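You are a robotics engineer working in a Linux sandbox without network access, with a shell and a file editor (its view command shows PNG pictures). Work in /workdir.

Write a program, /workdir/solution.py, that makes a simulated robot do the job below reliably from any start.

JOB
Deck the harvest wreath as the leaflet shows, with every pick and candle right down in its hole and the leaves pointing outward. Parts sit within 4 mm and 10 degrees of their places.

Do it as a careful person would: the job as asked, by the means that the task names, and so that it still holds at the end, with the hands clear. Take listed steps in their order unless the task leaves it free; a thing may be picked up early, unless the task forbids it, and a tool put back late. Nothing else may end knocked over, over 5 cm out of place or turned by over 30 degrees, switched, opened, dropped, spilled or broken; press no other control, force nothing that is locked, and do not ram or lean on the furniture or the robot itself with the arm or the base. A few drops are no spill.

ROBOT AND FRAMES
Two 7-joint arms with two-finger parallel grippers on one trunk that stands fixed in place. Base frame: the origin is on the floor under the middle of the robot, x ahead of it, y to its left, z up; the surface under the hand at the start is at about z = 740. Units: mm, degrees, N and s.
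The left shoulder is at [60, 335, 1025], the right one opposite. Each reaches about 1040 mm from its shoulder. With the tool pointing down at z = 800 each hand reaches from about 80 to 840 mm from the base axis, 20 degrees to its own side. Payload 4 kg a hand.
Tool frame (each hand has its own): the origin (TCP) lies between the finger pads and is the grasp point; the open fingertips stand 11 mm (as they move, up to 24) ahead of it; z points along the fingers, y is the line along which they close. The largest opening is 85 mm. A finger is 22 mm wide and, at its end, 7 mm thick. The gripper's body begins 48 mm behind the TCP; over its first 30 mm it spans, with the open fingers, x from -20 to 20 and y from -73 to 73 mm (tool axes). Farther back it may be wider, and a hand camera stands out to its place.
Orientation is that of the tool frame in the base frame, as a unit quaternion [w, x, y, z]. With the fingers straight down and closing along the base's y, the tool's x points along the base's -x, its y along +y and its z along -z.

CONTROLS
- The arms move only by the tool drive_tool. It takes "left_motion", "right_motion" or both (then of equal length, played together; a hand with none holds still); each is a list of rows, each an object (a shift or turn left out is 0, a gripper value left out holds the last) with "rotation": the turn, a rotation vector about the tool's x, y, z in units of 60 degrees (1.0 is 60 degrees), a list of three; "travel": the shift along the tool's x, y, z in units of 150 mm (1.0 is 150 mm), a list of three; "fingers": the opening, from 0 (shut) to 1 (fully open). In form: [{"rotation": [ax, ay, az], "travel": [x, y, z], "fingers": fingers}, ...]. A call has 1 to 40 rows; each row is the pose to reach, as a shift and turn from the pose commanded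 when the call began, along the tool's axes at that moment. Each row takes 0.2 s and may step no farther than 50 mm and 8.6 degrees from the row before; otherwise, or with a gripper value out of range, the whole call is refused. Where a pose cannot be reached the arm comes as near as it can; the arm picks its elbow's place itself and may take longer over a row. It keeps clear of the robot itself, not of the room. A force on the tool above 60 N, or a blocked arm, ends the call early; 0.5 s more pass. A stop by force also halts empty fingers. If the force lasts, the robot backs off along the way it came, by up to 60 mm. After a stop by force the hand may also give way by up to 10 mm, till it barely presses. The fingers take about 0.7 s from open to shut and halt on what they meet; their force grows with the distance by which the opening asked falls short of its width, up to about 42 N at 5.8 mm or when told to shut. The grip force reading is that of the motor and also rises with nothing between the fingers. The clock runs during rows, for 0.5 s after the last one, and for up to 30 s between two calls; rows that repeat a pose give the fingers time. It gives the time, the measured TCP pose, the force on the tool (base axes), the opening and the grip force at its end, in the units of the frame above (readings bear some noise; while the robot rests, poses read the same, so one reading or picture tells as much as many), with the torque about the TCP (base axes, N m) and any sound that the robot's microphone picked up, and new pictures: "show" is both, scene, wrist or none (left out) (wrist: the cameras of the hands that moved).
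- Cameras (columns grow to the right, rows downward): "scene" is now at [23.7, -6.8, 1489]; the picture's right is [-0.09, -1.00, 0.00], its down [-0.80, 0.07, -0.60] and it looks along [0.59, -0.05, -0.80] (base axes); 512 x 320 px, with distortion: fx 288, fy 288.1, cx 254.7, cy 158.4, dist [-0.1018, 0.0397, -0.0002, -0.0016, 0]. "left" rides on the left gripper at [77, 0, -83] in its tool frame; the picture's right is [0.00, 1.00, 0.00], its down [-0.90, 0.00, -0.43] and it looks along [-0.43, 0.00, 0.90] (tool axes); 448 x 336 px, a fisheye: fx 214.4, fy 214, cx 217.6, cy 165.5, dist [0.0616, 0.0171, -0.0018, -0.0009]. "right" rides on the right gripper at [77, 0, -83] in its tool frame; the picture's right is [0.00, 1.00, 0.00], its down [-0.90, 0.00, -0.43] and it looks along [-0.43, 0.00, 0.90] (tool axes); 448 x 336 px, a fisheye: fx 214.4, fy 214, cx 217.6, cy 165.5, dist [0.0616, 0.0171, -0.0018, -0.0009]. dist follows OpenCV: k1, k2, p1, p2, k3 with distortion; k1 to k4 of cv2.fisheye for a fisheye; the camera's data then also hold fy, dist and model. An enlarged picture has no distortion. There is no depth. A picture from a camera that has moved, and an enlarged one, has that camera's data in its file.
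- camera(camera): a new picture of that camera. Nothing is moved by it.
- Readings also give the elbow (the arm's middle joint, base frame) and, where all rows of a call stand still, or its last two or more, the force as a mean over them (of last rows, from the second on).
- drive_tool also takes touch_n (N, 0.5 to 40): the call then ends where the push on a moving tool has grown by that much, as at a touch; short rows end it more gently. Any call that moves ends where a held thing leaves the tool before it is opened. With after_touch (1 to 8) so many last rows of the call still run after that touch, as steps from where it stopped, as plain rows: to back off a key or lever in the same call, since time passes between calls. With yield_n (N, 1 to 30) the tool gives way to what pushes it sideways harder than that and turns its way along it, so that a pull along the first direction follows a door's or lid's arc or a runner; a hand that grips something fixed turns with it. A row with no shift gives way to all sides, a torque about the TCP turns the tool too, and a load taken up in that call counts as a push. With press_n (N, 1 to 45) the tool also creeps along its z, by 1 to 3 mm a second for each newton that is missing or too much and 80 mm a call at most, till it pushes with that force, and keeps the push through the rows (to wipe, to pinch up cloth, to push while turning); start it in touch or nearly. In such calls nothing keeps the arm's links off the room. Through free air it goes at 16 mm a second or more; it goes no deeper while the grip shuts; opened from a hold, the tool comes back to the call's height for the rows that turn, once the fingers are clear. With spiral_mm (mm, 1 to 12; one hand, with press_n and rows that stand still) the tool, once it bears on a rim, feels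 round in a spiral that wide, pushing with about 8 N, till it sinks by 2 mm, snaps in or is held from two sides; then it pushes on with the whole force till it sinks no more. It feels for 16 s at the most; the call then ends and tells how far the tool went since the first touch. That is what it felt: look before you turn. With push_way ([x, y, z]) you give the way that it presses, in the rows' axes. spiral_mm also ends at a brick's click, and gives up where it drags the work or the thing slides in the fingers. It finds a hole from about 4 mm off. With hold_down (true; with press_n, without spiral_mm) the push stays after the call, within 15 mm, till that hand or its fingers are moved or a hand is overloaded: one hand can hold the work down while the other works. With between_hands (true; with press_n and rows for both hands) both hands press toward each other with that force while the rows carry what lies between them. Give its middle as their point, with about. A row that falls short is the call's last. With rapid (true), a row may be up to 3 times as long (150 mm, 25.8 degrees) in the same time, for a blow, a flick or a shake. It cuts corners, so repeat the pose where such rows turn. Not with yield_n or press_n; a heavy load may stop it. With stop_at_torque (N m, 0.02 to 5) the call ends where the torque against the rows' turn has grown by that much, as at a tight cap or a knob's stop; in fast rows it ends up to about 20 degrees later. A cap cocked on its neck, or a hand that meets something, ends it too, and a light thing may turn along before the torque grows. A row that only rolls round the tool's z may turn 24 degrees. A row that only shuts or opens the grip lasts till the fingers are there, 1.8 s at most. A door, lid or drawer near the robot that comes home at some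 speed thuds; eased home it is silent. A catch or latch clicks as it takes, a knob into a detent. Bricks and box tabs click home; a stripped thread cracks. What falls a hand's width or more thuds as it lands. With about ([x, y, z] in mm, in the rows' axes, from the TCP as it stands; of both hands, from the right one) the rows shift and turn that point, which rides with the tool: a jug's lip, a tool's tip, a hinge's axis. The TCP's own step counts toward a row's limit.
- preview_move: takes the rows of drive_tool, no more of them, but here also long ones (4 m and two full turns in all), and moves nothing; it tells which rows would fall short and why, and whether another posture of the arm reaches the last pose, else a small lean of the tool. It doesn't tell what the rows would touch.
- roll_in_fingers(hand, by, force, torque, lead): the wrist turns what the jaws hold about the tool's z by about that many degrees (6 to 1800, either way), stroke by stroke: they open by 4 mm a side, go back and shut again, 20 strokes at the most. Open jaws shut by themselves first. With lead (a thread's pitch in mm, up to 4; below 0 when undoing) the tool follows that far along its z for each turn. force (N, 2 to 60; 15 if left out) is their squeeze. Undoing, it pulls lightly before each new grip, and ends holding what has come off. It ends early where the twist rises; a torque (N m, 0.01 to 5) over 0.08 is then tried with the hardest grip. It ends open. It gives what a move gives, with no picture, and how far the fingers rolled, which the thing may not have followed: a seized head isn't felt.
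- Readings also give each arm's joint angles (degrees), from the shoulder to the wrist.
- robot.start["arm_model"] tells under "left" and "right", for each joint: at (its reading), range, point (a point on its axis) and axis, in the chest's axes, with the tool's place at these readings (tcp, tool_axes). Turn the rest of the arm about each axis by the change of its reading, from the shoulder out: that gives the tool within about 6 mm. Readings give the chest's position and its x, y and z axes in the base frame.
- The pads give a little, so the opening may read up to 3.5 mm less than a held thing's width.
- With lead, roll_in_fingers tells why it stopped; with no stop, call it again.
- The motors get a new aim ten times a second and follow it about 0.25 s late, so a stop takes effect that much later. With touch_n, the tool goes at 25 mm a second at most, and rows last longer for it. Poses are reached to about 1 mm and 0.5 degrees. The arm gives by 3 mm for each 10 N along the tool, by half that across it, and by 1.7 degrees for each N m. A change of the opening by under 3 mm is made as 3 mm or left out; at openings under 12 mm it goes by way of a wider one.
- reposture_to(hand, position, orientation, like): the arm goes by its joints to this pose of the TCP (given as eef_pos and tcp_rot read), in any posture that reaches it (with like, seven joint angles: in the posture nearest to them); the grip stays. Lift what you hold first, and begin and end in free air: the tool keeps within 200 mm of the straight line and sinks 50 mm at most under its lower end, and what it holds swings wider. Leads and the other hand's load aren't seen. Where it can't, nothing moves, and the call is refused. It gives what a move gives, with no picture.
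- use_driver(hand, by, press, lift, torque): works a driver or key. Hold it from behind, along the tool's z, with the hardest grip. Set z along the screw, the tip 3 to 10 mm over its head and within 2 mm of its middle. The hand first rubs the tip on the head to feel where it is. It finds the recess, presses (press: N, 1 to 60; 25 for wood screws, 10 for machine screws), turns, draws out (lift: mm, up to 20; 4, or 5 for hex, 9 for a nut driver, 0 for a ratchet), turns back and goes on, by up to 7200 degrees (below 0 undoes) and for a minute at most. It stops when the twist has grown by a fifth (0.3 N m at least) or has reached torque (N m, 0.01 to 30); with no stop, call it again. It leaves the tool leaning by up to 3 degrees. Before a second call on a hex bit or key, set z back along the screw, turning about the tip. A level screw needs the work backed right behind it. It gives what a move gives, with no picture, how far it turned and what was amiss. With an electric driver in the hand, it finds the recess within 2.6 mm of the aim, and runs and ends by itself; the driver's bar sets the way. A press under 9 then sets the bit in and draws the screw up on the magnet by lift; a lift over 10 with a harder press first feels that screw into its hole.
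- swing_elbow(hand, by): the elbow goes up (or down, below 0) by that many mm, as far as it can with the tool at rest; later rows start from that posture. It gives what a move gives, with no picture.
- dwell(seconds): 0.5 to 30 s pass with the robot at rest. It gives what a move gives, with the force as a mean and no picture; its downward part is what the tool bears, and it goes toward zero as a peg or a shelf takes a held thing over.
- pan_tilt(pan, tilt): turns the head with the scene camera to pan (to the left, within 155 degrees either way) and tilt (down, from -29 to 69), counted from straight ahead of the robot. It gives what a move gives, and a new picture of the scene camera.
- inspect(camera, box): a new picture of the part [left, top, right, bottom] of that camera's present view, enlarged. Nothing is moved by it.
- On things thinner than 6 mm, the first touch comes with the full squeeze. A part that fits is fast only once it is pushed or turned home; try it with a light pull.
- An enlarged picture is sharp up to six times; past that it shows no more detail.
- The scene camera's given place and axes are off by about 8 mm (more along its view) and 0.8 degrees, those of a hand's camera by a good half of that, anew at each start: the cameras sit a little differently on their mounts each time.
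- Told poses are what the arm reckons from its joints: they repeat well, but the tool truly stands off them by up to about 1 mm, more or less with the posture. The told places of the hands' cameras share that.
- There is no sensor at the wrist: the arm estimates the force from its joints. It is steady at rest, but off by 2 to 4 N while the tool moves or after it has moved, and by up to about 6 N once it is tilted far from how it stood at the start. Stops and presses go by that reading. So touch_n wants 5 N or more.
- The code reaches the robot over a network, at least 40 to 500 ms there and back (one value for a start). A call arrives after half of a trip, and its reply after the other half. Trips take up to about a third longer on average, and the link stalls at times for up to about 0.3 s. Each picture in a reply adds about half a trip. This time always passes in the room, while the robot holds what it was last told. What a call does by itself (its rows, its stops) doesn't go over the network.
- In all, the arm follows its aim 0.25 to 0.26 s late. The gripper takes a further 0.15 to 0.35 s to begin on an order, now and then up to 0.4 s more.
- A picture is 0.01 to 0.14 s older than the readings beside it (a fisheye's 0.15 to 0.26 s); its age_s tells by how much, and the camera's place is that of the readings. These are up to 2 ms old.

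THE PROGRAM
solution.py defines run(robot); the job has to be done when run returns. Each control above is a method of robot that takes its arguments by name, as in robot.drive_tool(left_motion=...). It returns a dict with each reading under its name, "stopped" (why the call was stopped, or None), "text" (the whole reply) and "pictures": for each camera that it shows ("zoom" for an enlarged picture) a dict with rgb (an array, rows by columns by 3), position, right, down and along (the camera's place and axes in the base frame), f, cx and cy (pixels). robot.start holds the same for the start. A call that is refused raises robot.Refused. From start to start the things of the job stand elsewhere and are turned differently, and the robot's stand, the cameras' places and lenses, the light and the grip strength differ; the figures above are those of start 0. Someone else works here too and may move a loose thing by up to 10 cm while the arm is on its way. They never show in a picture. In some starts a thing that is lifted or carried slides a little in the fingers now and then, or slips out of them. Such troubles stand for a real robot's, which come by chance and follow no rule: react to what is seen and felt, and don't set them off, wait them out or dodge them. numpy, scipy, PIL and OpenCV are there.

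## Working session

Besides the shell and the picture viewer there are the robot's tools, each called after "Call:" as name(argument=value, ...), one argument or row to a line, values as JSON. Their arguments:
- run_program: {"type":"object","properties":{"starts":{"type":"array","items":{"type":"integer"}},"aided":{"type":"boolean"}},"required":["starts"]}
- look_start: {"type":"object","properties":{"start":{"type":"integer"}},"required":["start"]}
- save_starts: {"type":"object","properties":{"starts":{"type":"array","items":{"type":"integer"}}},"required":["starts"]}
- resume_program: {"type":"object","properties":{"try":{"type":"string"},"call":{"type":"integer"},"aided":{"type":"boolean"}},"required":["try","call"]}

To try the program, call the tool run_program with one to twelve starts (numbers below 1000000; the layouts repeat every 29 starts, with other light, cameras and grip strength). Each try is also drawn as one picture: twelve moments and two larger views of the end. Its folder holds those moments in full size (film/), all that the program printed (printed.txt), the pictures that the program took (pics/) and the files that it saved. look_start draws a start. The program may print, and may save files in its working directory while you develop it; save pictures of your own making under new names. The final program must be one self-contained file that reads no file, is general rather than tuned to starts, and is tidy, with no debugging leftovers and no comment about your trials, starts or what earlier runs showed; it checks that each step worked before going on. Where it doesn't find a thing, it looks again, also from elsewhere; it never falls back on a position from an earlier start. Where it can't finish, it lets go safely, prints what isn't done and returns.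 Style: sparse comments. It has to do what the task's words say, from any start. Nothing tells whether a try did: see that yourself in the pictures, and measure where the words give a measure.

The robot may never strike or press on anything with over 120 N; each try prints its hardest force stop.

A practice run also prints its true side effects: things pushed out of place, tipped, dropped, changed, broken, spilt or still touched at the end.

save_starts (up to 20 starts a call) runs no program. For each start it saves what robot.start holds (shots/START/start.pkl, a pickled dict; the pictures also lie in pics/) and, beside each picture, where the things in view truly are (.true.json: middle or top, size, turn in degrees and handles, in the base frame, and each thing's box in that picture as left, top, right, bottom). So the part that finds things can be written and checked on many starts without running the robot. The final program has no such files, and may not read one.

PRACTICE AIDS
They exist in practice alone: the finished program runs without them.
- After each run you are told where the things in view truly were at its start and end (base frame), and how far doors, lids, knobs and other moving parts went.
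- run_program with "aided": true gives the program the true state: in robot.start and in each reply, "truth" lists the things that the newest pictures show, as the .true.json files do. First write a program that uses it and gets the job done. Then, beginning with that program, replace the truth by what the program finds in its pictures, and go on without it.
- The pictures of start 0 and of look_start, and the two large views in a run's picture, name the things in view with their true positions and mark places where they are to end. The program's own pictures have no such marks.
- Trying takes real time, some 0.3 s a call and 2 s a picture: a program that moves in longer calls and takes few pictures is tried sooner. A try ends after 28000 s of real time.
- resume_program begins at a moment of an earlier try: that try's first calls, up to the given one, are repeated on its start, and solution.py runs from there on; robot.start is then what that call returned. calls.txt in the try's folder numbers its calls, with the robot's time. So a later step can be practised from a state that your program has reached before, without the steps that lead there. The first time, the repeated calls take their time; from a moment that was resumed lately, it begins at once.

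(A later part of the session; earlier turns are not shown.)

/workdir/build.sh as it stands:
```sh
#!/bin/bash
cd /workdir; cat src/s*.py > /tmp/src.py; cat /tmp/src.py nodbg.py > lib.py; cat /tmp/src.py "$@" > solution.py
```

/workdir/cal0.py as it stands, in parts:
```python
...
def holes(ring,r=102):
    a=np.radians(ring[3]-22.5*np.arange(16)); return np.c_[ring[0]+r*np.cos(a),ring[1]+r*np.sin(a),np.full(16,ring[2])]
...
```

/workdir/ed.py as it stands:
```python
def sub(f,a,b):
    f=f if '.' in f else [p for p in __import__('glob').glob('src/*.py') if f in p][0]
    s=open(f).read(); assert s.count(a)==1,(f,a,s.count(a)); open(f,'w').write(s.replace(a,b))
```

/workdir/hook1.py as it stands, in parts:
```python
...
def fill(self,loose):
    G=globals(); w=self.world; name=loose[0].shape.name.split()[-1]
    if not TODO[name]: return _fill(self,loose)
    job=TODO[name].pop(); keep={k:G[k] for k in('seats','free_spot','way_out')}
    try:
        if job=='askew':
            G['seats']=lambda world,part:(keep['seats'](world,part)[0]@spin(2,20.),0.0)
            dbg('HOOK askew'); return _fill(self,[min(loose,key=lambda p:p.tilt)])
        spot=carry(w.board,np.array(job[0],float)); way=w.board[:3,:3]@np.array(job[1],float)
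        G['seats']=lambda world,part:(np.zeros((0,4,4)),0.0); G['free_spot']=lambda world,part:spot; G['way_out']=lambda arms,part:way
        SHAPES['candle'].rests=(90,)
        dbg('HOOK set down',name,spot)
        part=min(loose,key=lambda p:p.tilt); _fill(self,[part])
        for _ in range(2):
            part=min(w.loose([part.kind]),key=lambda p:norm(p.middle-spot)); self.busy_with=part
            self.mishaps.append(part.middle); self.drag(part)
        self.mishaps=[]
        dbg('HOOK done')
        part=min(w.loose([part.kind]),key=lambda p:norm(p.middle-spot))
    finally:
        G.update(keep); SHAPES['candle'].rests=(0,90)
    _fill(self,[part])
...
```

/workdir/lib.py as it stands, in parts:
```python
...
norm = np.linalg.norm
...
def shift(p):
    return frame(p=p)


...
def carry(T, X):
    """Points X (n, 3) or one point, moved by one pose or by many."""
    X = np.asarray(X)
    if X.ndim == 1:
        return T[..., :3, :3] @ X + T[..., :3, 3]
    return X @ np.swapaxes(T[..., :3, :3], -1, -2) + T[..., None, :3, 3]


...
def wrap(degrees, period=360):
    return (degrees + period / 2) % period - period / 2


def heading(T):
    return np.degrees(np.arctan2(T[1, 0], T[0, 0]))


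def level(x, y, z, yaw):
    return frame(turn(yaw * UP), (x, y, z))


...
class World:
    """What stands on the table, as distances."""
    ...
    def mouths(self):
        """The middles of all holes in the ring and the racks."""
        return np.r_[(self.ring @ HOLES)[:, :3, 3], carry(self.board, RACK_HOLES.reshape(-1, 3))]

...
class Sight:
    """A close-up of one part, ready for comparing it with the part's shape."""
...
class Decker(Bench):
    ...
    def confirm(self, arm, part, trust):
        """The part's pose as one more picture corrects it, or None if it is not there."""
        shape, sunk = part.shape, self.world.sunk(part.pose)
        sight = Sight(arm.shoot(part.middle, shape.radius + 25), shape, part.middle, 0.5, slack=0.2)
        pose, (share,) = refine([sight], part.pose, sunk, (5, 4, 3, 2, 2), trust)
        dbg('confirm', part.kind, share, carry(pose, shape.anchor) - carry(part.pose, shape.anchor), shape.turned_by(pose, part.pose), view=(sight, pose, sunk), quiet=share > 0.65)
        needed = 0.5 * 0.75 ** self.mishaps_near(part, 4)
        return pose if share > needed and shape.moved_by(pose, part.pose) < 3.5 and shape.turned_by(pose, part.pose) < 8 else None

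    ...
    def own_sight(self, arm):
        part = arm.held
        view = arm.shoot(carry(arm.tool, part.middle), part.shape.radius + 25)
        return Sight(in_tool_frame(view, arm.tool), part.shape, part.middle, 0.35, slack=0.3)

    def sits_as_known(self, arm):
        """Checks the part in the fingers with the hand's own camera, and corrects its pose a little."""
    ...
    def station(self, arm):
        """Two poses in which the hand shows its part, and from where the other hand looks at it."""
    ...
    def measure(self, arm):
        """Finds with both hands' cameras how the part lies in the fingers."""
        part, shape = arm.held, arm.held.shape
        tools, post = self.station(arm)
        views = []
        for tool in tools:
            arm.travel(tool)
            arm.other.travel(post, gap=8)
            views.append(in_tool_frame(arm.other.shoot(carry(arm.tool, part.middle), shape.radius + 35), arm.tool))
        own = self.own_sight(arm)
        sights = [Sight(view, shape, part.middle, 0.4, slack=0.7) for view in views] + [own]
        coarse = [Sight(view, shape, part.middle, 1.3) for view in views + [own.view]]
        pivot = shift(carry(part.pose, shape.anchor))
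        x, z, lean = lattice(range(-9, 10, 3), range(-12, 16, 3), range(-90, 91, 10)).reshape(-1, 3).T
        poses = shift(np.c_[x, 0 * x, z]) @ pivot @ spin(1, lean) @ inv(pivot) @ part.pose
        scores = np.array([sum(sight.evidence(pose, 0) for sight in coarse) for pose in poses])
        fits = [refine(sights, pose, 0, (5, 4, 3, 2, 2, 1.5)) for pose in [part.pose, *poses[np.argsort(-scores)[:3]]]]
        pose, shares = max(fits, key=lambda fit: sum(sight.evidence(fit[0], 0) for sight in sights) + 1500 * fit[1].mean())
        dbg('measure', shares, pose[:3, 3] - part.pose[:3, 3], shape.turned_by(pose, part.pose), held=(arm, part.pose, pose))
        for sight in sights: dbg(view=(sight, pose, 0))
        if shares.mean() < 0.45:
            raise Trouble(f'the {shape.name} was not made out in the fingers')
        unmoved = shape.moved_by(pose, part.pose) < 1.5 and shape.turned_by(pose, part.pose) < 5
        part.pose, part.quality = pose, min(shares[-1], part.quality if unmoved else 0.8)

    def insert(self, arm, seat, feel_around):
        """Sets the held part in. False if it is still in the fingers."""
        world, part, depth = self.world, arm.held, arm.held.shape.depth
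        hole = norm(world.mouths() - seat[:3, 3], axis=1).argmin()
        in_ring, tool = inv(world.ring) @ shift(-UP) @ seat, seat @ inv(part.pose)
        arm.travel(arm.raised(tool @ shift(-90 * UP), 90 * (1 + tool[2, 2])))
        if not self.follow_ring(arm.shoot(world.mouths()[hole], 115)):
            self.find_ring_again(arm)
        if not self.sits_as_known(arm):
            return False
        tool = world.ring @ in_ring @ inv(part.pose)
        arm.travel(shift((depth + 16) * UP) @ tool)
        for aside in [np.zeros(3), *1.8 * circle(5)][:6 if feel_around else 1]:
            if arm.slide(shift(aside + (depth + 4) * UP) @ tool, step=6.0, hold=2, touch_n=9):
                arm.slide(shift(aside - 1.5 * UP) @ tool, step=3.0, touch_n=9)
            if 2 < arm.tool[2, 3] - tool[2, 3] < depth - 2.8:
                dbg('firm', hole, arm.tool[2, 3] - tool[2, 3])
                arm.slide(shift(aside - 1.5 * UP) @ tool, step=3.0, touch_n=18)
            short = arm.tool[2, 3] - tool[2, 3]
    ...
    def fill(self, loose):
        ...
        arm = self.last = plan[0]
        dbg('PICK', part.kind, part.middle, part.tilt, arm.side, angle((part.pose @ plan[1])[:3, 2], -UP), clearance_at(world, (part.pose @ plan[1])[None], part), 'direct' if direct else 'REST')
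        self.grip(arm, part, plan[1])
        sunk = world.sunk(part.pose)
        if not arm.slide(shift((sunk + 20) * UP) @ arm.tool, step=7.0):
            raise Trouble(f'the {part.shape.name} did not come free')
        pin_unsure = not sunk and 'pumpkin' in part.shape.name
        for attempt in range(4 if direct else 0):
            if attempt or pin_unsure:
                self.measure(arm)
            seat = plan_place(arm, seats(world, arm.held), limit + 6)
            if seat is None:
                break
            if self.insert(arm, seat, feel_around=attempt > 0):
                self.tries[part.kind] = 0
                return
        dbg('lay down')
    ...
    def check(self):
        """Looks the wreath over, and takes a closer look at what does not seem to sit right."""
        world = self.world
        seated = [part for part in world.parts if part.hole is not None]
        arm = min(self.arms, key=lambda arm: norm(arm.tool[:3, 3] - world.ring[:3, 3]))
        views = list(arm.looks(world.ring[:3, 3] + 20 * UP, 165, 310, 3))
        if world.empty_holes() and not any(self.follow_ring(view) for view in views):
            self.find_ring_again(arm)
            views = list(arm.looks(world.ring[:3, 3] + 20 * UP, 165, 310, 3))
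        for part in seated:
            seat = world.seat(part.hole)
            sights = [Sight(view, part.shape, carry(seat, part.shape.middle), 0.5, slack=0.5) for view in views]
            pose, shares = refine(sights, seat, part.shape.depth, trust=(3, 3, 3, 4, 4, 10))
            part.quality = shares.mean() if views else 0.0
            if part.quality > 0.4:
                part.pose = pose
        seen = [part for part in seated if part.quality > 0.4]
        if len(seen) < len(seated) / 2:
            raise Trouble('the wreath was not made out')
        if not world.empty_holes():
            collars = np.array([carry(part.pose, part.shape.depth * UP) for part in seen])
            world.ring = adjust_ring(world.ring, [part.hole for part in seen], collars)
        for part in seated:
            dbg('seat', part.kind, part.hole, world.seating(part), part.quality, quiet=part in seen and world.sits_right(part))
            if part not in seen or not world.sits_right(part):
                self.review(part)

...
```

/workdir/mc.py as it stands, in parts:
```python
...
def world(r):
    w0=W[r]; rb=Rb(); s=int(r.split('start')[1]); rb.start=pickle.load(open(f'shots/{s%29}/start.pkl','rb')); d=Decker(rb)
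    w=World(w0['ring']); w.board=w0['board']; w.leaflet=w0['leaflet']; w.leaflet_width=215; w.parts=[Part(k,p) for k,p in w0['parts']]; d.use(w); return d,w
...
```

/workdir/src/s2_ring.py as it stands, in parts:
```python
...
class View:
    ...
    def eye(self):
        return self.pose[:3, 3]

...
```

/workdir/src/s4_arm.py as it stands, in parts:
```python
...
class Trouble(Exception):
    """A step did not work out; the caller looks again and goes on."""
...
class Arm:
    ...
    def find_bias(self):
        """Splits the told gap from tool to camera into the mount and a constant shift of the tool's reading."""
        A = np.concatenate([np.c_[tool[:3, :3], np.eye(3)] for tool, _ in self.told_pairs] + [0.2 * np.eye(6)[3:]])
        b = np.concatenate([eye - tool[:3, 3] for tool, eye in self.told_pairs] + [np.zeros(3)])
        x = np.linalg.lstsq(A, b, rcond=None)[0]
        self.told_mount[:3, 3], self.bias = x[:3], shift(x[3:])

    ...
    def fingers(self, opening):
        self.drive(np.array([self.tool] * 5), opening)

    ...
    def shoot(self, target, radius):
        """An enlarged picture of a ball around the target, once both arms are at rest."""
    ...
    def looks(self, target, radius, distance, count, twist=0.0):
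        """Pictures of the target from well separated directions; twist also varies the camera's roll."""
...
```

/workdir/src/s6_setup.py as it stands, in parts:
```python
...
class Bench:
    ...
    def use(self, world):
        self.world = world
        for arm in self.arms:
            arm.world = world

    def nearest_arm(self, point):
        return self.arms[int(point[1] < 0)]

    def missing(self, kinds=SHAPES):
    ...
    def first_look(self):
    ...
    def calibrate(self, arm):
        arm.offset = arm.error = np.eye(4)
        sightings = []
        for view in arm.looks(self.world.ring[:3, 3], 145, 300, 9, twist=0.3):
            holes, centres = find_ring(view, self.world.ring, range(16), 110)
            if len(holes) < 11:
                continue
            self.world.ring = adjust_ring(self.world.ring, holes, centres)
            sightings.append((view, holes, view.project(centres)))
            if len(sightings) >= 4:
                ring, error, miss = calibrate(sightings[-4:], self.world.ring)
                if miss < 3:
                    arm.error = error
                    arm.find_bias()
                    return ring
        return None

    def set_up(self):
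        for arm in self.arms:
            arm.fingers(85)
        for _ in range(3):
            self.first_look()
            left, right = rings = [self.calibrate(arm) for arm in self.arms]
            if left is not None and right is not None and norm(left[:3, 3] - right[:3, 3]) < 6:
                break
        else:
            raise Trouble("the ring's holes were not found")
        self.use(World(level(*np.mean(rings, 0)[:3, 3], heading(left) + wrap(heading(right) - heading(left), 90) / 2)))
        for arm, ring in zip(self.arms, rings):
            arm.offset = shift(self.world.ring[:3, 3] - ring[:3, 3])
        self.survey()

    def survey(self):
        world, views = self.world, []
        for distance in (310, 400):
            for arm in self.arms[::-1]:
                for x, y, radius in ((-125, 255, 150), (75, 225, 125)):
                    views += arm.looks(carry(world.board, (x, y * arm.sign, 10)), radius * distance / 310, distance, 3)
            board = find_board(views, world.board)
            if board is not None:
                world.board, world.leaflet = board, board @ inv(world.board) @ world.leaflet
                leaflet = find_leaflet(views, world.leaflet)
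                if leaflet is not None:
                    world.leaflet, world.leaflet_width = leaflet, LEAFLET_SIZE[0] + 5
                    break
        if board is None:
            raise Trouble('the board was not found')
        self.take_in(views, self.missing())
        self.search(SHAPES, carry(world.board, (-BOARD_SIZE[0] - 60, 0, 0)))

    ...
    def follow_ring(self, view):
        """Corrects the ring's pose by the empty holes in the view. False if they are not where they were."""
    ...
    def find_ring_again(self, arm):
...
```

```bash
cd /workdir && python - <<'EOF'
from ed import sub
sub('s6','''    def nearest_arm(self, point):
        return self.arms[int(point[1] < 0)]
''','''    def eye_for(self, point):
        """The arm that is to look at this place."""
        return max(self.arms, key=lambda arm: (arm.sees, arm.sign * point[1]))
''')
s=open('src/s6_setup.py').read().replace('nearest_arm','eye_for'); open('src/s6_setup.py','w').write(s)
sub('s6','''        arm.offset = arm.error = np.eye(4)
        sightings = []
''','''        """The ring's pose as this hand's camera shows it, or None if it does not make out the holes."""
        arm.gain, sightings = None, []
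''')
sub('s6','''                    arm.error = error
                    arm.find_bias()
                    return ring
''','''                    arm.error = error
                    return ring
''')
sub('s6','''        for _ in range(3):
            self.first_look()
            left, right = rings = [self.calibrate(arm) for arm in self.arms]
            if left is not None and right is not None and norm(left[:3, 3] - right[:3, 3]) < 6:
                break
        else:
            raise Trouble("the ring's holes were not found")
        self.use(World(level(*np.mean(rings, 0)[:3, 3], heading(left) + wrap(heading(right) - heading(left), 90) / 2)))
        for arm, ring in zip(self.arms, rings):
            arm.offset = shift(self.world.ring[:3, 3] - ring[:3, 3])
        self.survey()
''','''        # After a second try, one hand's camera will do.
        for needed in (2, 1, 1):
            self.first_look()
            rings = {arm: ring for arm in self.arms if (ring := self.calibrate(arm)) is not None}
            middles, yaws = np.array([ring[:3, 3] for ring in rings.values()]), [heading(ring) for ring in rings.values()]
            if len(rings) >= needed and norm(middles[0] - middles[-1]) < 6:
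                break
        else:
            raise Trouble("the ring's holes were not found")
        self.use(World(level(*middles.mean(0), yaws[0] + wrap(yaws[-1] - yaws[0], 90) / 2)))
        for arm in self.arms:
            arm.sees = arm in rings
            arm.offset = shift(middles.mean(0) - rings.get(arm, self.world.ring)[:3, 3])
            arm.find_bias()
        self.survey()
''')
sub('s6','''        arm.gain, sightings = None, []
''','''        arm.gain, arm.error, sightings = None, np.eye(4), []
''')
sub('s6','''            for arm in self.arms[::-1]:
                for x, y, radius in ((-125, 255, 150), (75, 225, 125)):
                    views += arm.looks(carry(world.board, (x, y * arm.sign, 10)), radius * distance / 310, distance, 3)
''','''            for side, (x, y, radius) in itertools.product((-1, 1), ((-125, 255, 150), (75, 225, 125))):
                middle = carry(world.board, (x, y * side, 10))
                views += self.eye_for(middle).looks(middle, radius * distance / 310, distance, 3)
''')
sub('s7','''        shape, sunk = part.shape, self.world.sunk(part.pose)
        sight =''','''        if not arm.sees:
            return part.pose
        shape, sunk = part.shape, self.world.sunk(part.pose)
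        sight =''')
sub('s7','''        """Finds with both hands' cameras how the part lies in the fingers."""
        part, shape = arm.held, arm.held.shape
        tools, post = self.station(arm)
        views = []
        for tool in tools:
''','''        """Finds with both hands' cameras how the part lies in the fingers."""
        part, shape = arm.held, arm.held.shape
        tools, post = self.station(arm)
        views = []
        for tool in tools if arm.other.sees else ():
''')
sub('s7','''        own = self.own_sight(arm)
        sights = [Sight(view, shape, part.middle, 0.4, slack=0.7) for view in views] + [own]
        coarse = [Sight(view, shape, part.middle, 1.3) for view in views + [own.view]]
''','''        sights = [Sight(view, shape, part.middle, 0.4, slack=0.7) for view in views] + ([self.own_sight(arm)] if arm.sees else [])
        coarse = [Sight(sight.view, shape, part.middle, 1.3) for sight in sights]
''')
sub('s7','''        if not self.follow_ring(arm.shoot(world.mouths()[hole], 115)):
            self.find_ring_again(arm)
        if not self.sits_as_known(arm):
            return False
''','''        if arm.sees and not self.follow_ring(arm.shoot(world.mouths()[hole], 115)):
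            self.find_ring_again(arm)
        if arm.sees and not self.sits_as_known(arm):
            return False
''')
sub('s7','''            if attempt or pin_unsure:''','''            if attempt or pin_unsure or not arm.sees:''')
sub('s7','''        arm = min(self.arms, key=lambda arm: norm(arm.tool[:3, 3] - world.ring[:3, 3]))''','''        arm = min(self.arms, key=lambda arm: (not arm.sees, norm(arm.tool[:3, 3] - world.ring[:3, 3])))''')
EOF
grep -n "bias" src/s4_arm.py
```

```text
78:        self.offset, self.error, self.bias = np.eye(4), np.eye(4), np.eye(4)
94:        return self.offset @ self.bias @ self.told
108:    def find_bias(self):
113:        self.told_mount[:3, 3], self.bias = x[:3], shift(x[3:])
179:        told = inv(self.offset @ self.bias) @ pose
```

```bash
cd /workdir && sed -i 's/self.drag(part)/self.stroke(part,*plan_drag(self.arms,part))/' hook1.py && ./build.sh dev.py && python -c "import solution" && cp -r src src_v4; cat sm.py
```

```text
# compact summary of runs: sm.py 014 [-v]
import sys,glob,pickle,re,numpy as np
PAT=['orange','red','beeswax','pine','white','yellow','beeswax','pine']*2
Z=dict(orange=783,white=783,red=785,yellow=785,pine=789,beeswax=797)
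def judge(things):
    seen={}
    for t in things: seen[(t['name'],tuple(np.round(np.array(t['centre'])/3)))]=t
    T=list(seen.values()); r=[t for t in T if 'ring' in t['name']][0]
    yaw=(r['yaw']+45)%90-45; bad=[]; yaws=[]; worst=0; skipped=0
    for h,k in enumerate(PAT):
        a=yaw-22.5*h; leaf=k in('red','yellow'); rad=120.5 if leaf else 102
        p=np.array(r['centre'][:2])+rad*np.array([np.cos(np.radians(a)),np.sin(np.radians(a))])
        c=[t for t in T if t['name'].startswith(k)]
        t=min(c,key=lambda t:np.linalg.norm(t['centre'][:2]-p)); e=np.linalg.norm(t['centre'][:2]-p); dz=t['centre'][2]-Z[k]
        ye=(t['yaw']+90-a+180)%360-180 if leaf else 0
        if leaf: yaws.append('%d/%d'%(round(ye),t['tilt']))
        worst=max(worst,abs(dz))
        if k=='pine' and e>60 and len(c)==3 and not skipped: skipped=1; continue
        if e>4 or abs(dz)>2.5 or np.hypot(ye,t['tilt'])>9.5: bad.append(f'{k}{h}:e{e:.0f} dz{dz:.0f} yaw{ye:.0f} t{t["tilt"]}')
    return ('OK ' if not bad else 'BAD '+';'.join(bad))+' leaves '+' '.join(yaws)+' dz %d ring %s'%(worst,r['centre'][:2])
for d in sorted(glob.glob(f'runs/{sys.argv[1]}*'),key=lambda d:int(d.split('start')[1])):
    try: L=open(d+'/dbg.txt').read().splitlines()
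    except: print(d,'no dbg'); continue
    n=lambda s:sum(s in l for l in L); s=int(d.split('start')[1])
    try: fin=pickle.load(open(d+'/log.pkl','rb'))['final']; j=judge([t for f in fin for t in f])
    except Exception as e: j='?'
    print(f'{s}(L{s%29}) t{L[-1].split()[0]} pick{n("PICK")} rest{n("lay down")} meas{n(" measure")} miss{sum(" insert" in l and l[0]!="#" for l in L)} reseat{n("RESEAT")} trouble{n("TROUBLE")} lost{n("ring lost")} |',j,'|',open(d+'/printed.txt').read().strip().splitlines()[-1][:60])
    if '-v' in sys.argv:
        for l in L:
            if l[0]!='#' and re.search(r'TROUBLE|RESEAT| insert|  stop|ring at|rims|reposture| own| seat',l): print('    ',re.sub(r' +',' ',re.sub(r' c *\d+ ',' ',l))[:130])
```

Call:
run_program(
  starts=[90,136,140,110,251,194,171,209,217,182],
  aided=true,
)

```text
start 90: the program ran to its end; ended at 1204 s after 599 calls; force stops 0; side effects: none; picture: runs/028_start90/film.png
truly, at the start (base frame, mm): vine wreath ring middle [605.0, -15.0, 762.0], turned -90.0 degrees; beeswax candle middle [645.0, 260.0, 792.0], turned -90.0 degrees; red leaf pick middle [495.0, 244.0, 777.0], turned -116.0 degrees; orange pumpkin pick middle [474.0, 158.0, 775.0], turned 20.0 degrees; pine cone pick middle [640.0, 175.0, 783.0], turned -90.0 degrees; beeswax candle middle [710.0, 260.0, 792.0], turned -90.0 degrees; yellow leaf pick middle [570.0, 278.0, 779.0], turned 0.0 degrees; white pumpkin pick middle [570.0, 175.0, 777.0], turned -90.0 degrees; pine cone pick middle [710.0, 175.0, 783.0], turned -90.0 degrees; beeswax candle middle [645.0, -290.0, 792.0], turned -90.0 degrees; red leaf pick middle [489.0, -302.0, 763.0], turned 3.0 degrees; orange pumpkin pick middle [420.0, -225.0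, 766.0], turned 161.0 degrees; pine cone pick middle [640.0, -205.0, 783.0], turned -90.0 degrees; beeswax candle middle [710.0, -290.0, 792.0], turned -90.0 degrees; yellow leaf pick middle [573.0, -382.0, 745.0], turned -80.0 degrees; white pumpkin pick middle [556.0, -185.0, 776.0], turned 65.0 degrees
truly, at the end (base frame, mm): vine wreath ring middle [605.0, -15.0, 762.0], turned -90.0 degrees; beeswax candle middle [532.0, 57.0, 797.0], turned -118.0 degrees; red leaf pick middle [493.0, 31.0, 784.0], turned 70.0 degrees; orange pumpkin pick middle [503.0, -15.0, 783.0], turned 44.0 degrees; pine cone pick middle [566.0, 80.0, 789.0], turned 29.0 degrees; beeswax candle middle [677.0, 57.0, 797.0], turned -106.0 degrees; yellow leaf pick middle [653.0, 96.0, 784.0], turned -27.0 degrees; white pumpkin pick middle [604.0, 87.0, 783.0], turned -141.0 degrees; pine cone pick middle [700.0, 24.0, 789.0], turned -89.0 degrees; beeswax candle middle [533.0, -86.0, 797.0], turned 117.0 degrees; red leaf pick middle [717.0, -59.0, 784.0], turned -108.0 degrees; orange pumpkin pick middle [707.0, -14.0, 783.0], turned -165.0 degrees; pine cone pick middle [511.0, -53.0, 789.0], turned -41.0 degrees; beeswax candle middle [677.0, -87.0, 797.0], turned -65.0 degrees; yellow leaf pick middle [558.0, -126.0, 784.0], turned 156.0 degrees; white pumpkin pick middle [606.0, -117.0, 783.0], turned 16.0 degrees
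Trying again, as the red leaf has moved.
The wreath is decked.

start 136: the program ran to its end; ended at 1222 s after 571 calls; force stops 0; side effects: none; picture: runs/028_start136/film.png
truly, at the start (base frame, mm): vine wreath ring middle [702.0, -24.0, 762.0], turned -89.0 degrees; beeswax candle middle [738.0, 252.0, 792.0], turned -89.0 degrees; red leaf pick middle [569.0, 233.0, 754.0], turned 173.0 degrees; orange pumpkin pick middle [561.0, 133.0, 762.0], turned -66.0 degrees; pine cone pick middle [735.0, 167.0, 783.0], turned -89.0 degrees; beeswax candle middle [803.0, 253.0, 792.0], turned -89.0 degrees; yellow leaf pick middle [663.0, 268.0, 779.0], turned 1.0 degrees; white pumpkin pick middle [665.0, 166.0, 777.0], turned -89.0 degrees; pine cone pick middle [804.0, 168.0, 783.0], turned -89.0 degrees; beeswax candle middle [747.0, -298.0, 792.0], turned -89.0 degrees; red leaf pick middle [585.0, -359.0, 749.0], turned -86.0 degrees; orange pumpkin pick middle [541.0, -276.0, 766.0], turned 168.0 degrees; pine cone pick middle [740.0, -213.0, 783.0], turned -89.0 degrees; beeswax candle middle [812.0, -297.0, 792.0], turned -89.0 degrees; yellow leaf pick middle [672.0, -317.0, 779.0], turned -179.0 degrees; white pumpkin pick middle [676.0, -188.0, 775.0], turned -98.0 degrees
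truly, at the end (base frame, mm): vine wreath ring middle [702.0, -24.0, 762.0], turned -89.0 degrees; beeswax candle middle [629.0, 47.0, 797.0], turned -86.0 degrees; red leaf pick middle [590.0, 21.0, 784.0], turned 67.0 degrees; orange pumpkin pick middle [805.0, -22.0, 783.0], turned -116.0 degrees; pine cone pick middle [662.0, 70.0, 789.0], turned -85.0 degrees; beeswax candle middle [773.0, 49.0, 797.0], turned -106.0 degrees; yellow leaf pick middle [747.0, 88.0, 784.0], turned -23.0 degrees; white pumpkin pick middle [700.0, 78.0, 783.0], turned 178.0 degrees; pine cone pick middle [796.0, 17.0, 789.0], turned -125.0 degrees; beeswax candle middle [631.0, -96.0, 797.0], turned -62.0 degrees; red leaf pick middle [815.0, -69.0, 784.0], turned -114.0 degrees; orange pumpkin pick middle [600.0, -26.0, 783.0], turned 91.0 degrees; pine cone pick middle [743.0, -117.0, 789.0], turned -85.0 degrees; beeswax candle middle [776.0, -95.0, 797.0], turned -65.0 degrees; yellow leaf pick middle [657.0, -136.0, 784.0], turned 157.0 degrees; white pumpkin pick middle [705.0, -126.0, 783.0], turned 162.0 degrees
The wreath is decked.

start 140: the program ran to its end; ended at 1156 s after 590 calls; force stops 0; side effects: none; picture: runs/028_start140/film.png
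truly, at the start (base frame, mm): vine wreath ring middle [609.0, -67.0, 762.0], turned -92.0 degrees; beeswax candle middle [658.0, 206.0, 792.0], turned -92.0 degrees; red leaf pick middle [478.0, 247.0, 750.0], turned 20.0 degrees; orange pumpkin pick middle [413.0, 120.0, 766.0], turned -64.0 degrees; pine cone pick middle [650.0, 122.0, 783.0], turned -92.0 degrees; beeswax candle middle [723.0, 204.0, 792.0], turned -92.0 degrees; yellow leaf pick middle [584.0, 227.0, 779.0], turned -2.0 degrees; white pumpkin pick middle [580.0, 124.0, 777.0], turned -92.0 degrees; pine cone pick middle [720.0, 119.0, 783.0], turned -92.0 degrees; beeswax candle middle [640.0, -343.0, 792.0], turned -92.0 degrees; red leaf pick middle [459.0, -319.0, 749.0], turned -25.0 degrees; orange pumpkin pick middle [412.0, -189.0, 766.0], turned -171.0 degrees; pine cone pick middle [638.0, -258.0, 783.0], turned -92.0 degrees; beeswax candle middle [705.0, -345.0, 792.0], turned -92.0 degrees; yellow leaf pick middle [524.0, -401.0, 750.0], turned 126.0 degrees; white pumpkin pick middle [568.0, -256.0, 777.0], turned -92.0 degrees
truly, at the end (base frame, mm): vine wreath ring middle [609.0, -68.0, 762.0], turned -92.0 degrees; beeswax candle middle [684.0, 2.0, 797.0], turned -123.0 degrees; red leaf pick middle [720.0, -117.0, 784.0], turned -114.0 degrees; orange pumpkin pick middle [507.0, -65.0, 783.0], turned 41.0 degrees; pine cone pick middle [573.0, 28.0, 789.0], turned 19.0 degrees; beeswax candle middle [539.0, 6.0, 797.0], turned -120.0 degrees; yellow leaf pick middle [559.0, -178.0, 784.0], turned 155.0 degrees; white pumpkin pick middle [612.0, 35.0, 783.0], turned -65.0 degrees; pine cone pick middle [705.0, -31.0, 789.0], turned -163.0 degrees; beeswax candle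 middle [680.0, -142.0, 797.0], turned -93.0 degrees; red leaf pick middle [499.0, -18.0, 784.0], turned 67.0 degrees; orange pumpkin pick middle [711.0, -70.0, 783.0], turned -167.0 degrees; pine cone pick middle [646.0, -163.0, 789.0], turned -126.0 degrees; beeswax candle middle [535.0, -137.0, 797.0], turned -112.0 degrees; yellow leaf pick middle [660.0, 42.0, 785.0], turned -25.0 degrees; white pumpkin pick middle [607.0, -170.0, 783.0], turned -104.0 degrees
Trying again, as the orange pumpkin slipped.
Trying again, as the orange pumpkin slipped.
The wreath is decked.

start 110: the program ran to its end; ended at 989 s after 518 calls; force stops 0; side effects: none; picture: runs/028_start110/film.png
truly, at the start (base frame, mm): vine wreath ring middle [672.0, -32.0, 762.0], turned 179.0 degrees; beeswax candle middle [695.0, 260.0, 792.0], turned -90.0 degrees; red leaf pick middle [456.0, 290.0, 745.0], turned 36.0 degrees; orange pumpkin pick middle [560.0, 194.0, 777.0], turned 172.0 degrees; pine cone pick middle [690.0, 175.0, 783.0], turned -90.0 degrees; beeswax candle middle [760.0, 260.0, 792.0], turned -90.0 degrees; yellow leaf pick middle [620.0, 278.0, 779.0], turned 0.0 degrees; white pumpkin pick middle [620.0, 175.0, 777.0], turned -90.0 degrees; pine cone pick middle [760.0, 175.0, 783.0], turned -90.0 degrees; beeswax candle middle [695.0, -290.0, 792.0], turned -90.0 degrees; red leaf pick middle [525.0, -348.0, 749.0], turned 17.0 degrees; orange pumpkin pick middle [521.0, -230.0, 775.0], turned -51.0 degrees; pine cone pick middle [690.0, -205.0, 783.0], turned -90.0 degrees; beeswax candle middle [760.0, -290.0, 792.0], turned -90.0 degrees; yellow leaf pick middle [635.0, -392.0, 745.0], turned -118.0 degrees; white pumpkin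 pick middle [620.0, -205.0, 777.0], turned -90.0 degrees
truly, at the end (base frame, mm): vine wreath ring middle [672.0, -32.0, 762.0], turned 179.0 degrees; beeswax candle middle [602.0, 42.0, 797.0], turned -112.0 degrees; red leaf pick middle [782.0, -80.0, 785.0], turned -114.0 degrees; orange pumpkin pick middle [570.0, -30.0, 783.0], turned 56.0 degrees; pine cone pick middle [635.0, 63.0, 789.0], turned 19.0 degrees; beeswax candle middle [746.0, 38.0, 797.0], turned -101.0 degrees; yellow leaf pick middle [720.0, 79.0, 784.0], turned -23.0 degrees; white pumpkin pick middle [674.0, 70.0, 783.0], turned -92.0 degrees; pine cone pick middle [767.0, 5.0, 789.0], turned -126.0 degrees; beeswax candle middle [598.0, -102.0, 797.0], turned -28.0 degrees; red leaf pick middle [561.0, 17.0, 784.0], turned 65.0 degrees; orange pumpkin pick middle [774.0, -34.0, 783.0], turned -101.0 degrees; pine cone pick middle [577.0, -69.0, 789.0], turned -32.0 degrees; beeswax candle middle [743.0, -105.0, 797.0], turned -134.0 degrees; yellow leaf pick middle [623.0, -142.0, 785.0], turned 156.0 degrees; white pumpkin pick middle [670.0, -134.0, 783.0], turned -77.0 degrees
The wreath is decked.

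start 251: the program ran to its end; ended at 950 s after 553 calls; force stops 0; side effects: none; picture: runs/028_start251/film.png
truly, at the start (base frame, mm): vine wreath ring middle [705.0, -65.0, 762.0], turned -90.0 degrees; beeswax candle middle [745.0, 210.0, 792.0], turned -90.0 degrees; red leaf pick middle [481.0, 215.0, 745.0], turned 126.0 degrees; orange pumpkin pick middle [538.0, 119.0, 766.0], turned -109.0 degrees; pine cone pick middle [740.0, 125.0, 783.0], turned -90.0 degrees; beeswax candle middle [810.0, 210.0, 792.0], turned -90.0 degrees; yellow leaf pick middle [670.0, 228.0, 779.0], turned 0.0 degrees; white pumpkin pick middle [667.0, 146.0, 776.0], turned -119.0 degrees; pine cone pick middle [810.0, 125.0, 783.0], turned -90.0 degrees; beeswax candle middle [745.0, -340.0, 792.0], turned -90.0 degrees; red leaf pick middle [587.0, -368.0, 763.0], turned -23.0 degrees; orange pumpkin pick middle [604.0, -284.0, 775.0], turned 58.0 degrees; pine cone pick middle [740.0, -255.0, 783.0], turned -90.0 degrees; beeswax candle middle [810.0, -340.0, 792.0], turned -90.0 degrees; yellow leaf pick middle [691.0, -393.0, 754.0], turned -80.0 degrees; white pumpkin pick middle [670.0, -255.0, 777.0], turned -90.0 degrees
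truly, at the end (base frame, mm): vine wreath ring middle [705.0, -65.0, 762.0], turned -90.0 degrees; beeswax candle middle [633.0, 7.0, 797.0], turned -75.0 degrees; red leaf pick middle [817.0, -110.0, 784.0], turned -111.0 degrees; orange pumpkin pick middle [603.0, -66.0, 783.0], turned -18.0 degrees; pine cone pick middle [667.0, 29.0, 789.0], turned -69.0 degrees; beeswax candle middle [777.0, 8.0, 797.0], turned -91.0 degrees; yellow leaf pick middle [751.0, 47.0, 784.0], turned -23.0 degrees; white pumpkin pick middle [705.0, 37.0, 783.0], turned -122.0 degrees; pine cone pick middle [800.0, -26.0, 789.0], turned -124.0 degrees; beeswax candle middle [633.0, -137.0, 797.0], turned 21.0 degrees; red leaf pick middle [594.0, -18.0, 784.0], turned 66.0 degrees; orange pumpkin pick middle [807.0, -64.0, 783.0], turned 75.0 degrees; pine cone pick middle [611.0, -104.0, 789.0], turned -27.0 degrees; beeswax candle middle [778.0, -137.0, 797.0], turned -93.0 degrees; yellow leaf pick middle [660.0, -177.0, 784.0], turned 159.0 degrees; white pumpkin pick middle [706.0, -167.0, 783.0], turned -105.0 degrees
The wreath is decked.

start 194: the program ran to its end; ended at 1059 s after 608 calls; force stops 0; side effects: none; picture: runs/028_start194/film.png
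truly, at the start (base frame, mm): vine wreath ring middle [702.0, -24.0, 762.0], turned -89.0 degrees; beeswax candle middle [738.0, 252.0, 792.0], turned -89.0 degrees; red leaf pick middle [569.0, 233.0, 754.0], turned 173.0 degrees; orange pumpkin pick middle [561.0, 133.0, 762.0], turned -66.0 degrees; pine cone pick middle [735.0, 167.0, 783.0], turned -89.0 degrees; beeswax candle middle [803.0, 253.0, 792.0], turned -89.0 degrees; yellow leaf pick middle [663.0, 268.0, 779.0], turned 1.0 degrees; white pumpkin pick middle [665.0, 166.0, 777.0], turned -89.0 degrees; pine cone pick middle [804.0, 168.0, 783.0], turned -89.0 degrees; beeswax candle middle [747.0, -298.0, 792.0], turned -89.0 degrees; red leaf pick middle [585.0, -359.0, 749.0], turned -86.0 degrees; orange pumpkin pick middle [541.0, -276.0, 766.0], turned 168.0 degrees; pine cone pick middle [740.0, -213.0, 783.0], turned -89.0 degrees; beeswax candle middle [812.0, -297.0, 792.0], turned -89.0 degrees; yellow leaf pick middle [672.0, -317.0, 779.0], turned -179.0 degrees; white pumpkin pick middle [676.0, -188.0, 775.0], turned -98.0 degrees
truly, at the end (base frame, mm): vine wreath ring middle [703.0, -24.0, 762.0], turned -89.0 degrees; beeswax candle middle [629.0, 47.0, 797.0], turned -121.0 degrees; red leaf pick middle [815.0, -68.0, 785.0], turned -112.0 degrees; orange pumpkin pick middle [600.0, -26.0, 783.0], turned -106.0 degrees; pine cone pick middle [662.0, 69.0, 789.0], turned -33.0 degrees; beeswax candle middle [774.0, 49.0, 797.0], turned -101.0 degrees; yellow leaf pick middle [748.0, 88.0, 784.0], turned -23.0 degrees; white pumpkin pick middle [700.0, 78.0, 783.0], turned -126.0 degrees; pine cone pick middle [797.0, 17.0, 789.0], turned -149.0 degrees; beeswax candle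 middle [776.0, -95.0, 797.0], turned -41.0 degrees; red leaf pick middle [590.0, 21.0, 785.0], turned 68.0 degrees; orange pumpkin pick middle [805.0, -22.0, 783.0], turned -141.0 degrees; pine cone pick middle [743.0, -117.0, 789.0], turned -94.0 degrees; beeswax candle middle [632.0, -97.0, 797.0], turned -113.0 degrees; yellow leaf pick middle [658.0, -136.0, 785.0], turned 155.0 degrees; white pumpkin pick middle [705.0, -126.0, 783.0], turned 166.0 degrees
Trying again, as the orange pumpkin slipped.
Trying again, as the red leaf slipped.
Trying again, as the red leaf slipped.
The wreath is decked.

start 171: the program ran to its end; ended at 1603 s after 900 calls; force stops 0; side effects: none; picture: runs/028_start171/film.png
truly, at the start (base frame, mm): vine wreath ring middle [605.0, -15.0, 762.0], turned -90.0 degrees; beeswax candle middle [645.0, 260.0, 792.0], turned -90.0 degrees; red leaf pick middle [489.0, 211.0, 763.0], turned -141.0 degrees; orange pumpkin pick middle [435.0, 121.0, 766.0], turned 161.0 degrees; pine cone pick middle [640.0, 175.0, 783.0], turned -90.0 degrees; beeswax candle middle [710.0, 260.0, 792.0], turned -90.0 degrees; yellow leaf pick middle [570.0, 278.0, 779.0], turned 0.0 degrees; white pumpkin pick middle [558.0, 204.0, 775.0], turned 11.0 degrees; pine cone pick middle [710.0, 175.0, 783.0], turned -90.0 degrees; beeswax candle middle [645.0, -290.0, 792.0], turned -90.0 degrees; red leaf pick middle [416.0, -364.0, 745.0], turned -168.0 degrees; orange pumpkin pick middle [446.0, -239.0, 766.0], turned -59.0 degrees; pine cone pick middle [640.0, -205.0, 783.0], turned -90.0 degrees; beeswax candle middle [710.0, -290.0, 792.0], turned -90.0 degrees; yellow leaf pick middle [552.0, -386.0, 745.0], turned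 -64.0 degrees; white pumpkin pick middle [568.0, -232.0, 775.0], turned -40.0 degrees
truly, at the end (base frame, mm): vine wreath ring middle [605.0, -15.0, 762.0], turned -90.0 degrees; beeswax candle middle [645.0, 260.0, 792.0], turned -90.0 degrees; red leaf pick middle [716.0, -62.0, 784.0], turned -115.0 degrees; orange pumpkin pick middle [503.0, -15.0, 783.0], turned -82.0 degrees; pine cone pick middle [566.0, 79.0, 789.0], turned 15.0 degrees; beeswax candle middle [710.0, 260.0, 792.0], turned -90.0 degrees; yellow leaf pick middle [649.0, 98.0, 784.0], turned -16.0 degrees; white pumpkin pick middle [605.0, 87.0, 783.0], turned 100.0 degrees; pine cone pick middle [699.0, 24.0, 789.0], turned -140.0 degrees; beeswax candle middle [678.0, -87.0, 797.0], turned -67.0 degrees; red leaf pick middle [494.0, 32.0, 784.0], turned 66.0 degrees; orange pumpkin pick middle [707.0, -14.0, 783.0], turned -13.0 degrees; pine cone pick middle [645.0, -109.0, 789.0], turned -111.0 degrees; beeswax candle middle [533.0, -87.0, 797.0], turned 1.0 degrees; yellow leaf pick middle [559.0, -126.0, 785.0], turned 158.0 degrees; white pumpkin pick middle [605.0, -117.0, 783.0], turned 72.0 degrees
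Stopped, as a step could not be finished.
Not in place: candle, candle.

start 209: the program ran to its end; ended at 983 s after 554 calls; force stops 0; side effects: none; picture: runs/028_start209/film.png
truly, at the start (base frame, mm): vine wreath ring middle [605.0, -15.0, 762.0], turned -90.0 degrees; beeswax candle middle [645.0, 260.0, 792.0], turned -90.0 degrees; red leaf pick middle [435.0, 213.0, 749.0], turned -115.0 degrees; orange pumpkin pick middle [467.0, 159.0, 775.0], turned -25.0 degrees; pine cone pick middle [640.0, 175.0, 783.0], turned -90.0 degrees; beeswax candle middle [710.0, 260.0, 792.0], turned -90.0 degrees; yellow leaf pick middle [551.0, 281.0, 763.0], turned 116.0 degrees; white pumpkin pick middle [570.0, 175.0, 777.0], turned -90.0 degrees; pine cone pick middle [710.0, 175.0, 783.0], turned -90.0 degrees; beeswax candle middle [645.0, -290.0, 792.0], turned -90.0 degrees; red leaf pick middle [387.0, -303.0, 745.0], turned 120.0 degrees; orange pumpkin pick middle [433.0, -134.0, 766.0], turned 152.0 degrees; pine cone pick middle [640.0, -205.0, 783.0], turned -90.0 degrees; beeswax candle middle [710.0, -290.0, 792.0], turned -90.0 degrees; yellow leaf pick middle [570.0, -308.0, 779.0], turned -180.0 degrees; white pumpkin pick middle [581.0, -186.0, 777.0], turned 168.0 degrees
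truly, at the end (base frame, mm): vine wreath ring middle [605.0, -15.0, 762.0], turned -90.0 degrees; beeswax candle middle [532.0, 57.0, 797.0], turned 162.0 degrees; red leaf pick middle [493.0, 30.0, 785.0], turned 70.0 degrees; orange pumpkin pick middle [503.0, -15.0, 783.0], turned -18.0 degrees; pine cone pick middle [566.0, 79.0, 789.0], turned 34.0 degrees; beeswax candle middle [677.0, 58.0, 797.0], turned 18.0 degrees; yellow leaf pick middle [651.0, 95.0, 785.0], turned -22.0 degrees; white pumpkin pick middle [604.0, 87.0, 783.0], turned 0.0 degrees; pine cone pick middle [699.0, 24.0, 789.0], turned -139.0 degrees; beeswax candle middle [532.0, -87.0, 797.0], turned 101.0 degrees; red leaf pick middle [716.0, -61.0, 785.0], turned -113.0 degrees; orange pumpkin pick middle [707.0, -14.0, 783.0], turned -160.0 degrees; pine cone pick middle [644.0, -109.0, 789.0], turned -116.0 degrees; beeswax candle middle [678.0, -87.0, 797.0], turned -70.0 degrees; yellow leaf pick middle [558.0, -125.0, 785.0], turned 156.0 degrees; white pumpkin pick middle [606.0, -117.0, 783.0], turned 125.0 degrees
Trying again, as the orange pumpkin slipped.
Trying again, as the orange pumpkin slipped.
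Trying again, as the yellow leaf has moved.
The wreath is decked.

start 217: the program ran to its end; ended at 874 s after 510 calls; force stops 0; side effects: none; picture: runs/028_start217/film.png
truly, at the start (base frame, mm): vine wreath ring middle [620.0, -19.0, 762.0], turned -90.0 degrees; beeswax candle middle [661.0, 256.0, 792.0], turned -90.0 degrees; red leaf pick middle [426.0, 253.0, 745.0], turned -80.0 degrees; orange pumpkin pick middle [435.0, 152.0, 766.0], turned 168.0 degrees; pine cone pick middle [656.0, 171.0, 783.0], turned -90.0 degrees; beeswax candle middle [726.0, 256.0, 792.0], turned -90.0 degrees; yellow leaf pick middle [586.0, 274.0, 779.0], turned 0.0 degrees; white pumpkin pick middle [582.0, 126.0, 765.0], turned -171.0 degrees; pine cone pick middle [726.0, 171.0, 783.0], turned -90.0 degrees; beeswax candle middle [659.0, -294.0, 792.0], turned -90.0 degrees; red leaf pick middle [432.0, -331.0, 745.0], turned 162.0 degrees; orange pumpkin pick middle [432.0, -235.0, 766.0], turned 90.0 degrees; pine cone pick middle [654.0, -209.0, 783.0], turned -90.0 degrees; beeswax candle middle [724.0, -294.0, 792.0], turned -90.0 degrees; yellow leaf pick middle [572.0, -404.0, 745.0], turned -161.0 degrees; white pumpkin pick middle [572.0, -252.0, 775.0], turned 178.0 degrees
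truly, at the end (base frame, mm): vine wreath ring middle [620.0, -19.0, 762.0], turned -90.0 degrees; beeswax candle middle [692.0, 53.0, 797.0], turned -64.0 degrees; red leaf pick middle [509.0, 27.0, 785.0], turned 68.0 degrees; orange pumpkin pick middle [518.0, -19.0, 783.0], turned -96.0 degrees; pine cone pick middle [581.0, 75.0, 789.0], turned 24.0 degrees; beeswax candle middle [548.0, 53.0, 797.0], turned -93.0 degrees; yellow leaf pick middle [667.0, 92.0, 785.0], turned -24.0 degrees; white pumpkin pick middle [620.0, 83.0, 783.0], turned -91.0 degrees; pine cone pick middle [715.0, 20.0, 789.0], turned -90.0 degrees; beeswax candle middle [547.0, -91.0, 797.0], turned 53.0 degrees; red leaf pick middle [731.0, -65.0, 785.0], turned -111.0 degrees; orange pumpkin pick middle [722.0, -19.0, 783.0], turned 45.0 degrees; pine cone pick middle [526.0, -57.0, 789.0], turned -50.0 degrees; beeswax candle middle [692.0, -92.0, 797.0], turned -102.0 degrees; yellow leaf pick middle [574.0, -130.0, 785.0], turned 158.0 degrees; white pumpkin pick middle [620.0, -121.0, 783.0], turned -83.0 degrees
The wreath is decked.

start 182: the program ran to its end; ended at 951 s after 489 calls; force stops 0; side effects: none; picture: runs/028_start182/film.png
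truly, at the start (base frame, mm): vine wreath ring middle [619.0, -32.0, 762.0], turned 2.0 degrees; beeswax candle middle [645.0, 260.0, 792.0], turned -90.0 degrees; red leaf pick middle [411.0, 235.0, 745.0], turned 162.0 degrees; orange pumpkin pick middle [468.0, 143.0, 775.0], turned 168.0 degrees; pine cone pick middle [640.0, 175.0, 783.0], turned -90.0 degrees; beeswax candle middle [710.0, 260.0, 792.0], turned -90.0 degrees; yellow leaf pick middle [532.0, 311.0, 752.0], turned 46.0 degrees; white pumpkin pick middle [572.0, 154.0, 776.0], turned 95.0 degrees; pine cone pick middle [710.0, 175.0, 783.0], turned -90.0 degrees; beeswax candle middle [645.0, -290.0, 792.0], turned -90.0 degrees; red leaf pick middle [403.0, -338.0, 745.0], turned 145.0 degrees; orange pumpkin pick middle [453.0, -250.0, 766.0], turned -67.0 degrees; pine cone pick middle [640.0, -205.0, 783.0], turned -90.0 degrees; beeswax candle middle [710.0, -290.0, 792.0], turned -90.0 degrees; yellow leaf pick middle [551.0, -341.0, 750.0], turned 177.0 degrees; white pumpkin pick middle [570.0, -205.0, 777.0], turned -90.0 degrees
truly, at the end (base frame, mm): vine wreath ring middle [619.0, -32.0, 762.0], turned 2.0 degrees; beeswax candle middle [545.0, 37.0, 797.0], turned -77.0 degrees; red leaf pick middle [506.0, 10.0, 784.0], turned 69.0 degrees; orange pumpkin pick middle [517.0, -36.0, 783.0], turned 100.0 degrees; pine cone pick middle [577.0, 61.0, 789.0], turned 27.0 degrees; beeswax candle middle [688.0, 43.0, 797.0], turned -145.0 degrees; yellow leaf pick middle [577.0, -145.0, 784.0], turned 159.0 degrees; white pumpkin pick middle [615.0, 70.0, 783.0], turned -173.0 degrees; pine cone pick middle [712.0, 11.0, 789.0], turned -83.0 degrees; beeswax candle middle [549.0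, -106.0, 797.0], turned 23.0 degrees; red leaf pick middle [732.0, -74.0, 784.0], turned -110.0 degrees; orange pumpkin pick middle [721.0, -28.0, 783.0], turned -17.0 degrees; pine cone pick middle [662.0, -124.0, 789.0], turned -105.0 degrees; beeswax candle middle [694.0, -102.0, 797.0], turned -86.0 degrees; yellow leaf pick middle [662.0, 81.0, 784.0], turned -22.0 degrees; white pumpkin pick middle [623.0, -134.0, 783.0], turned -159.0 degrees
The wreath is decked.
```

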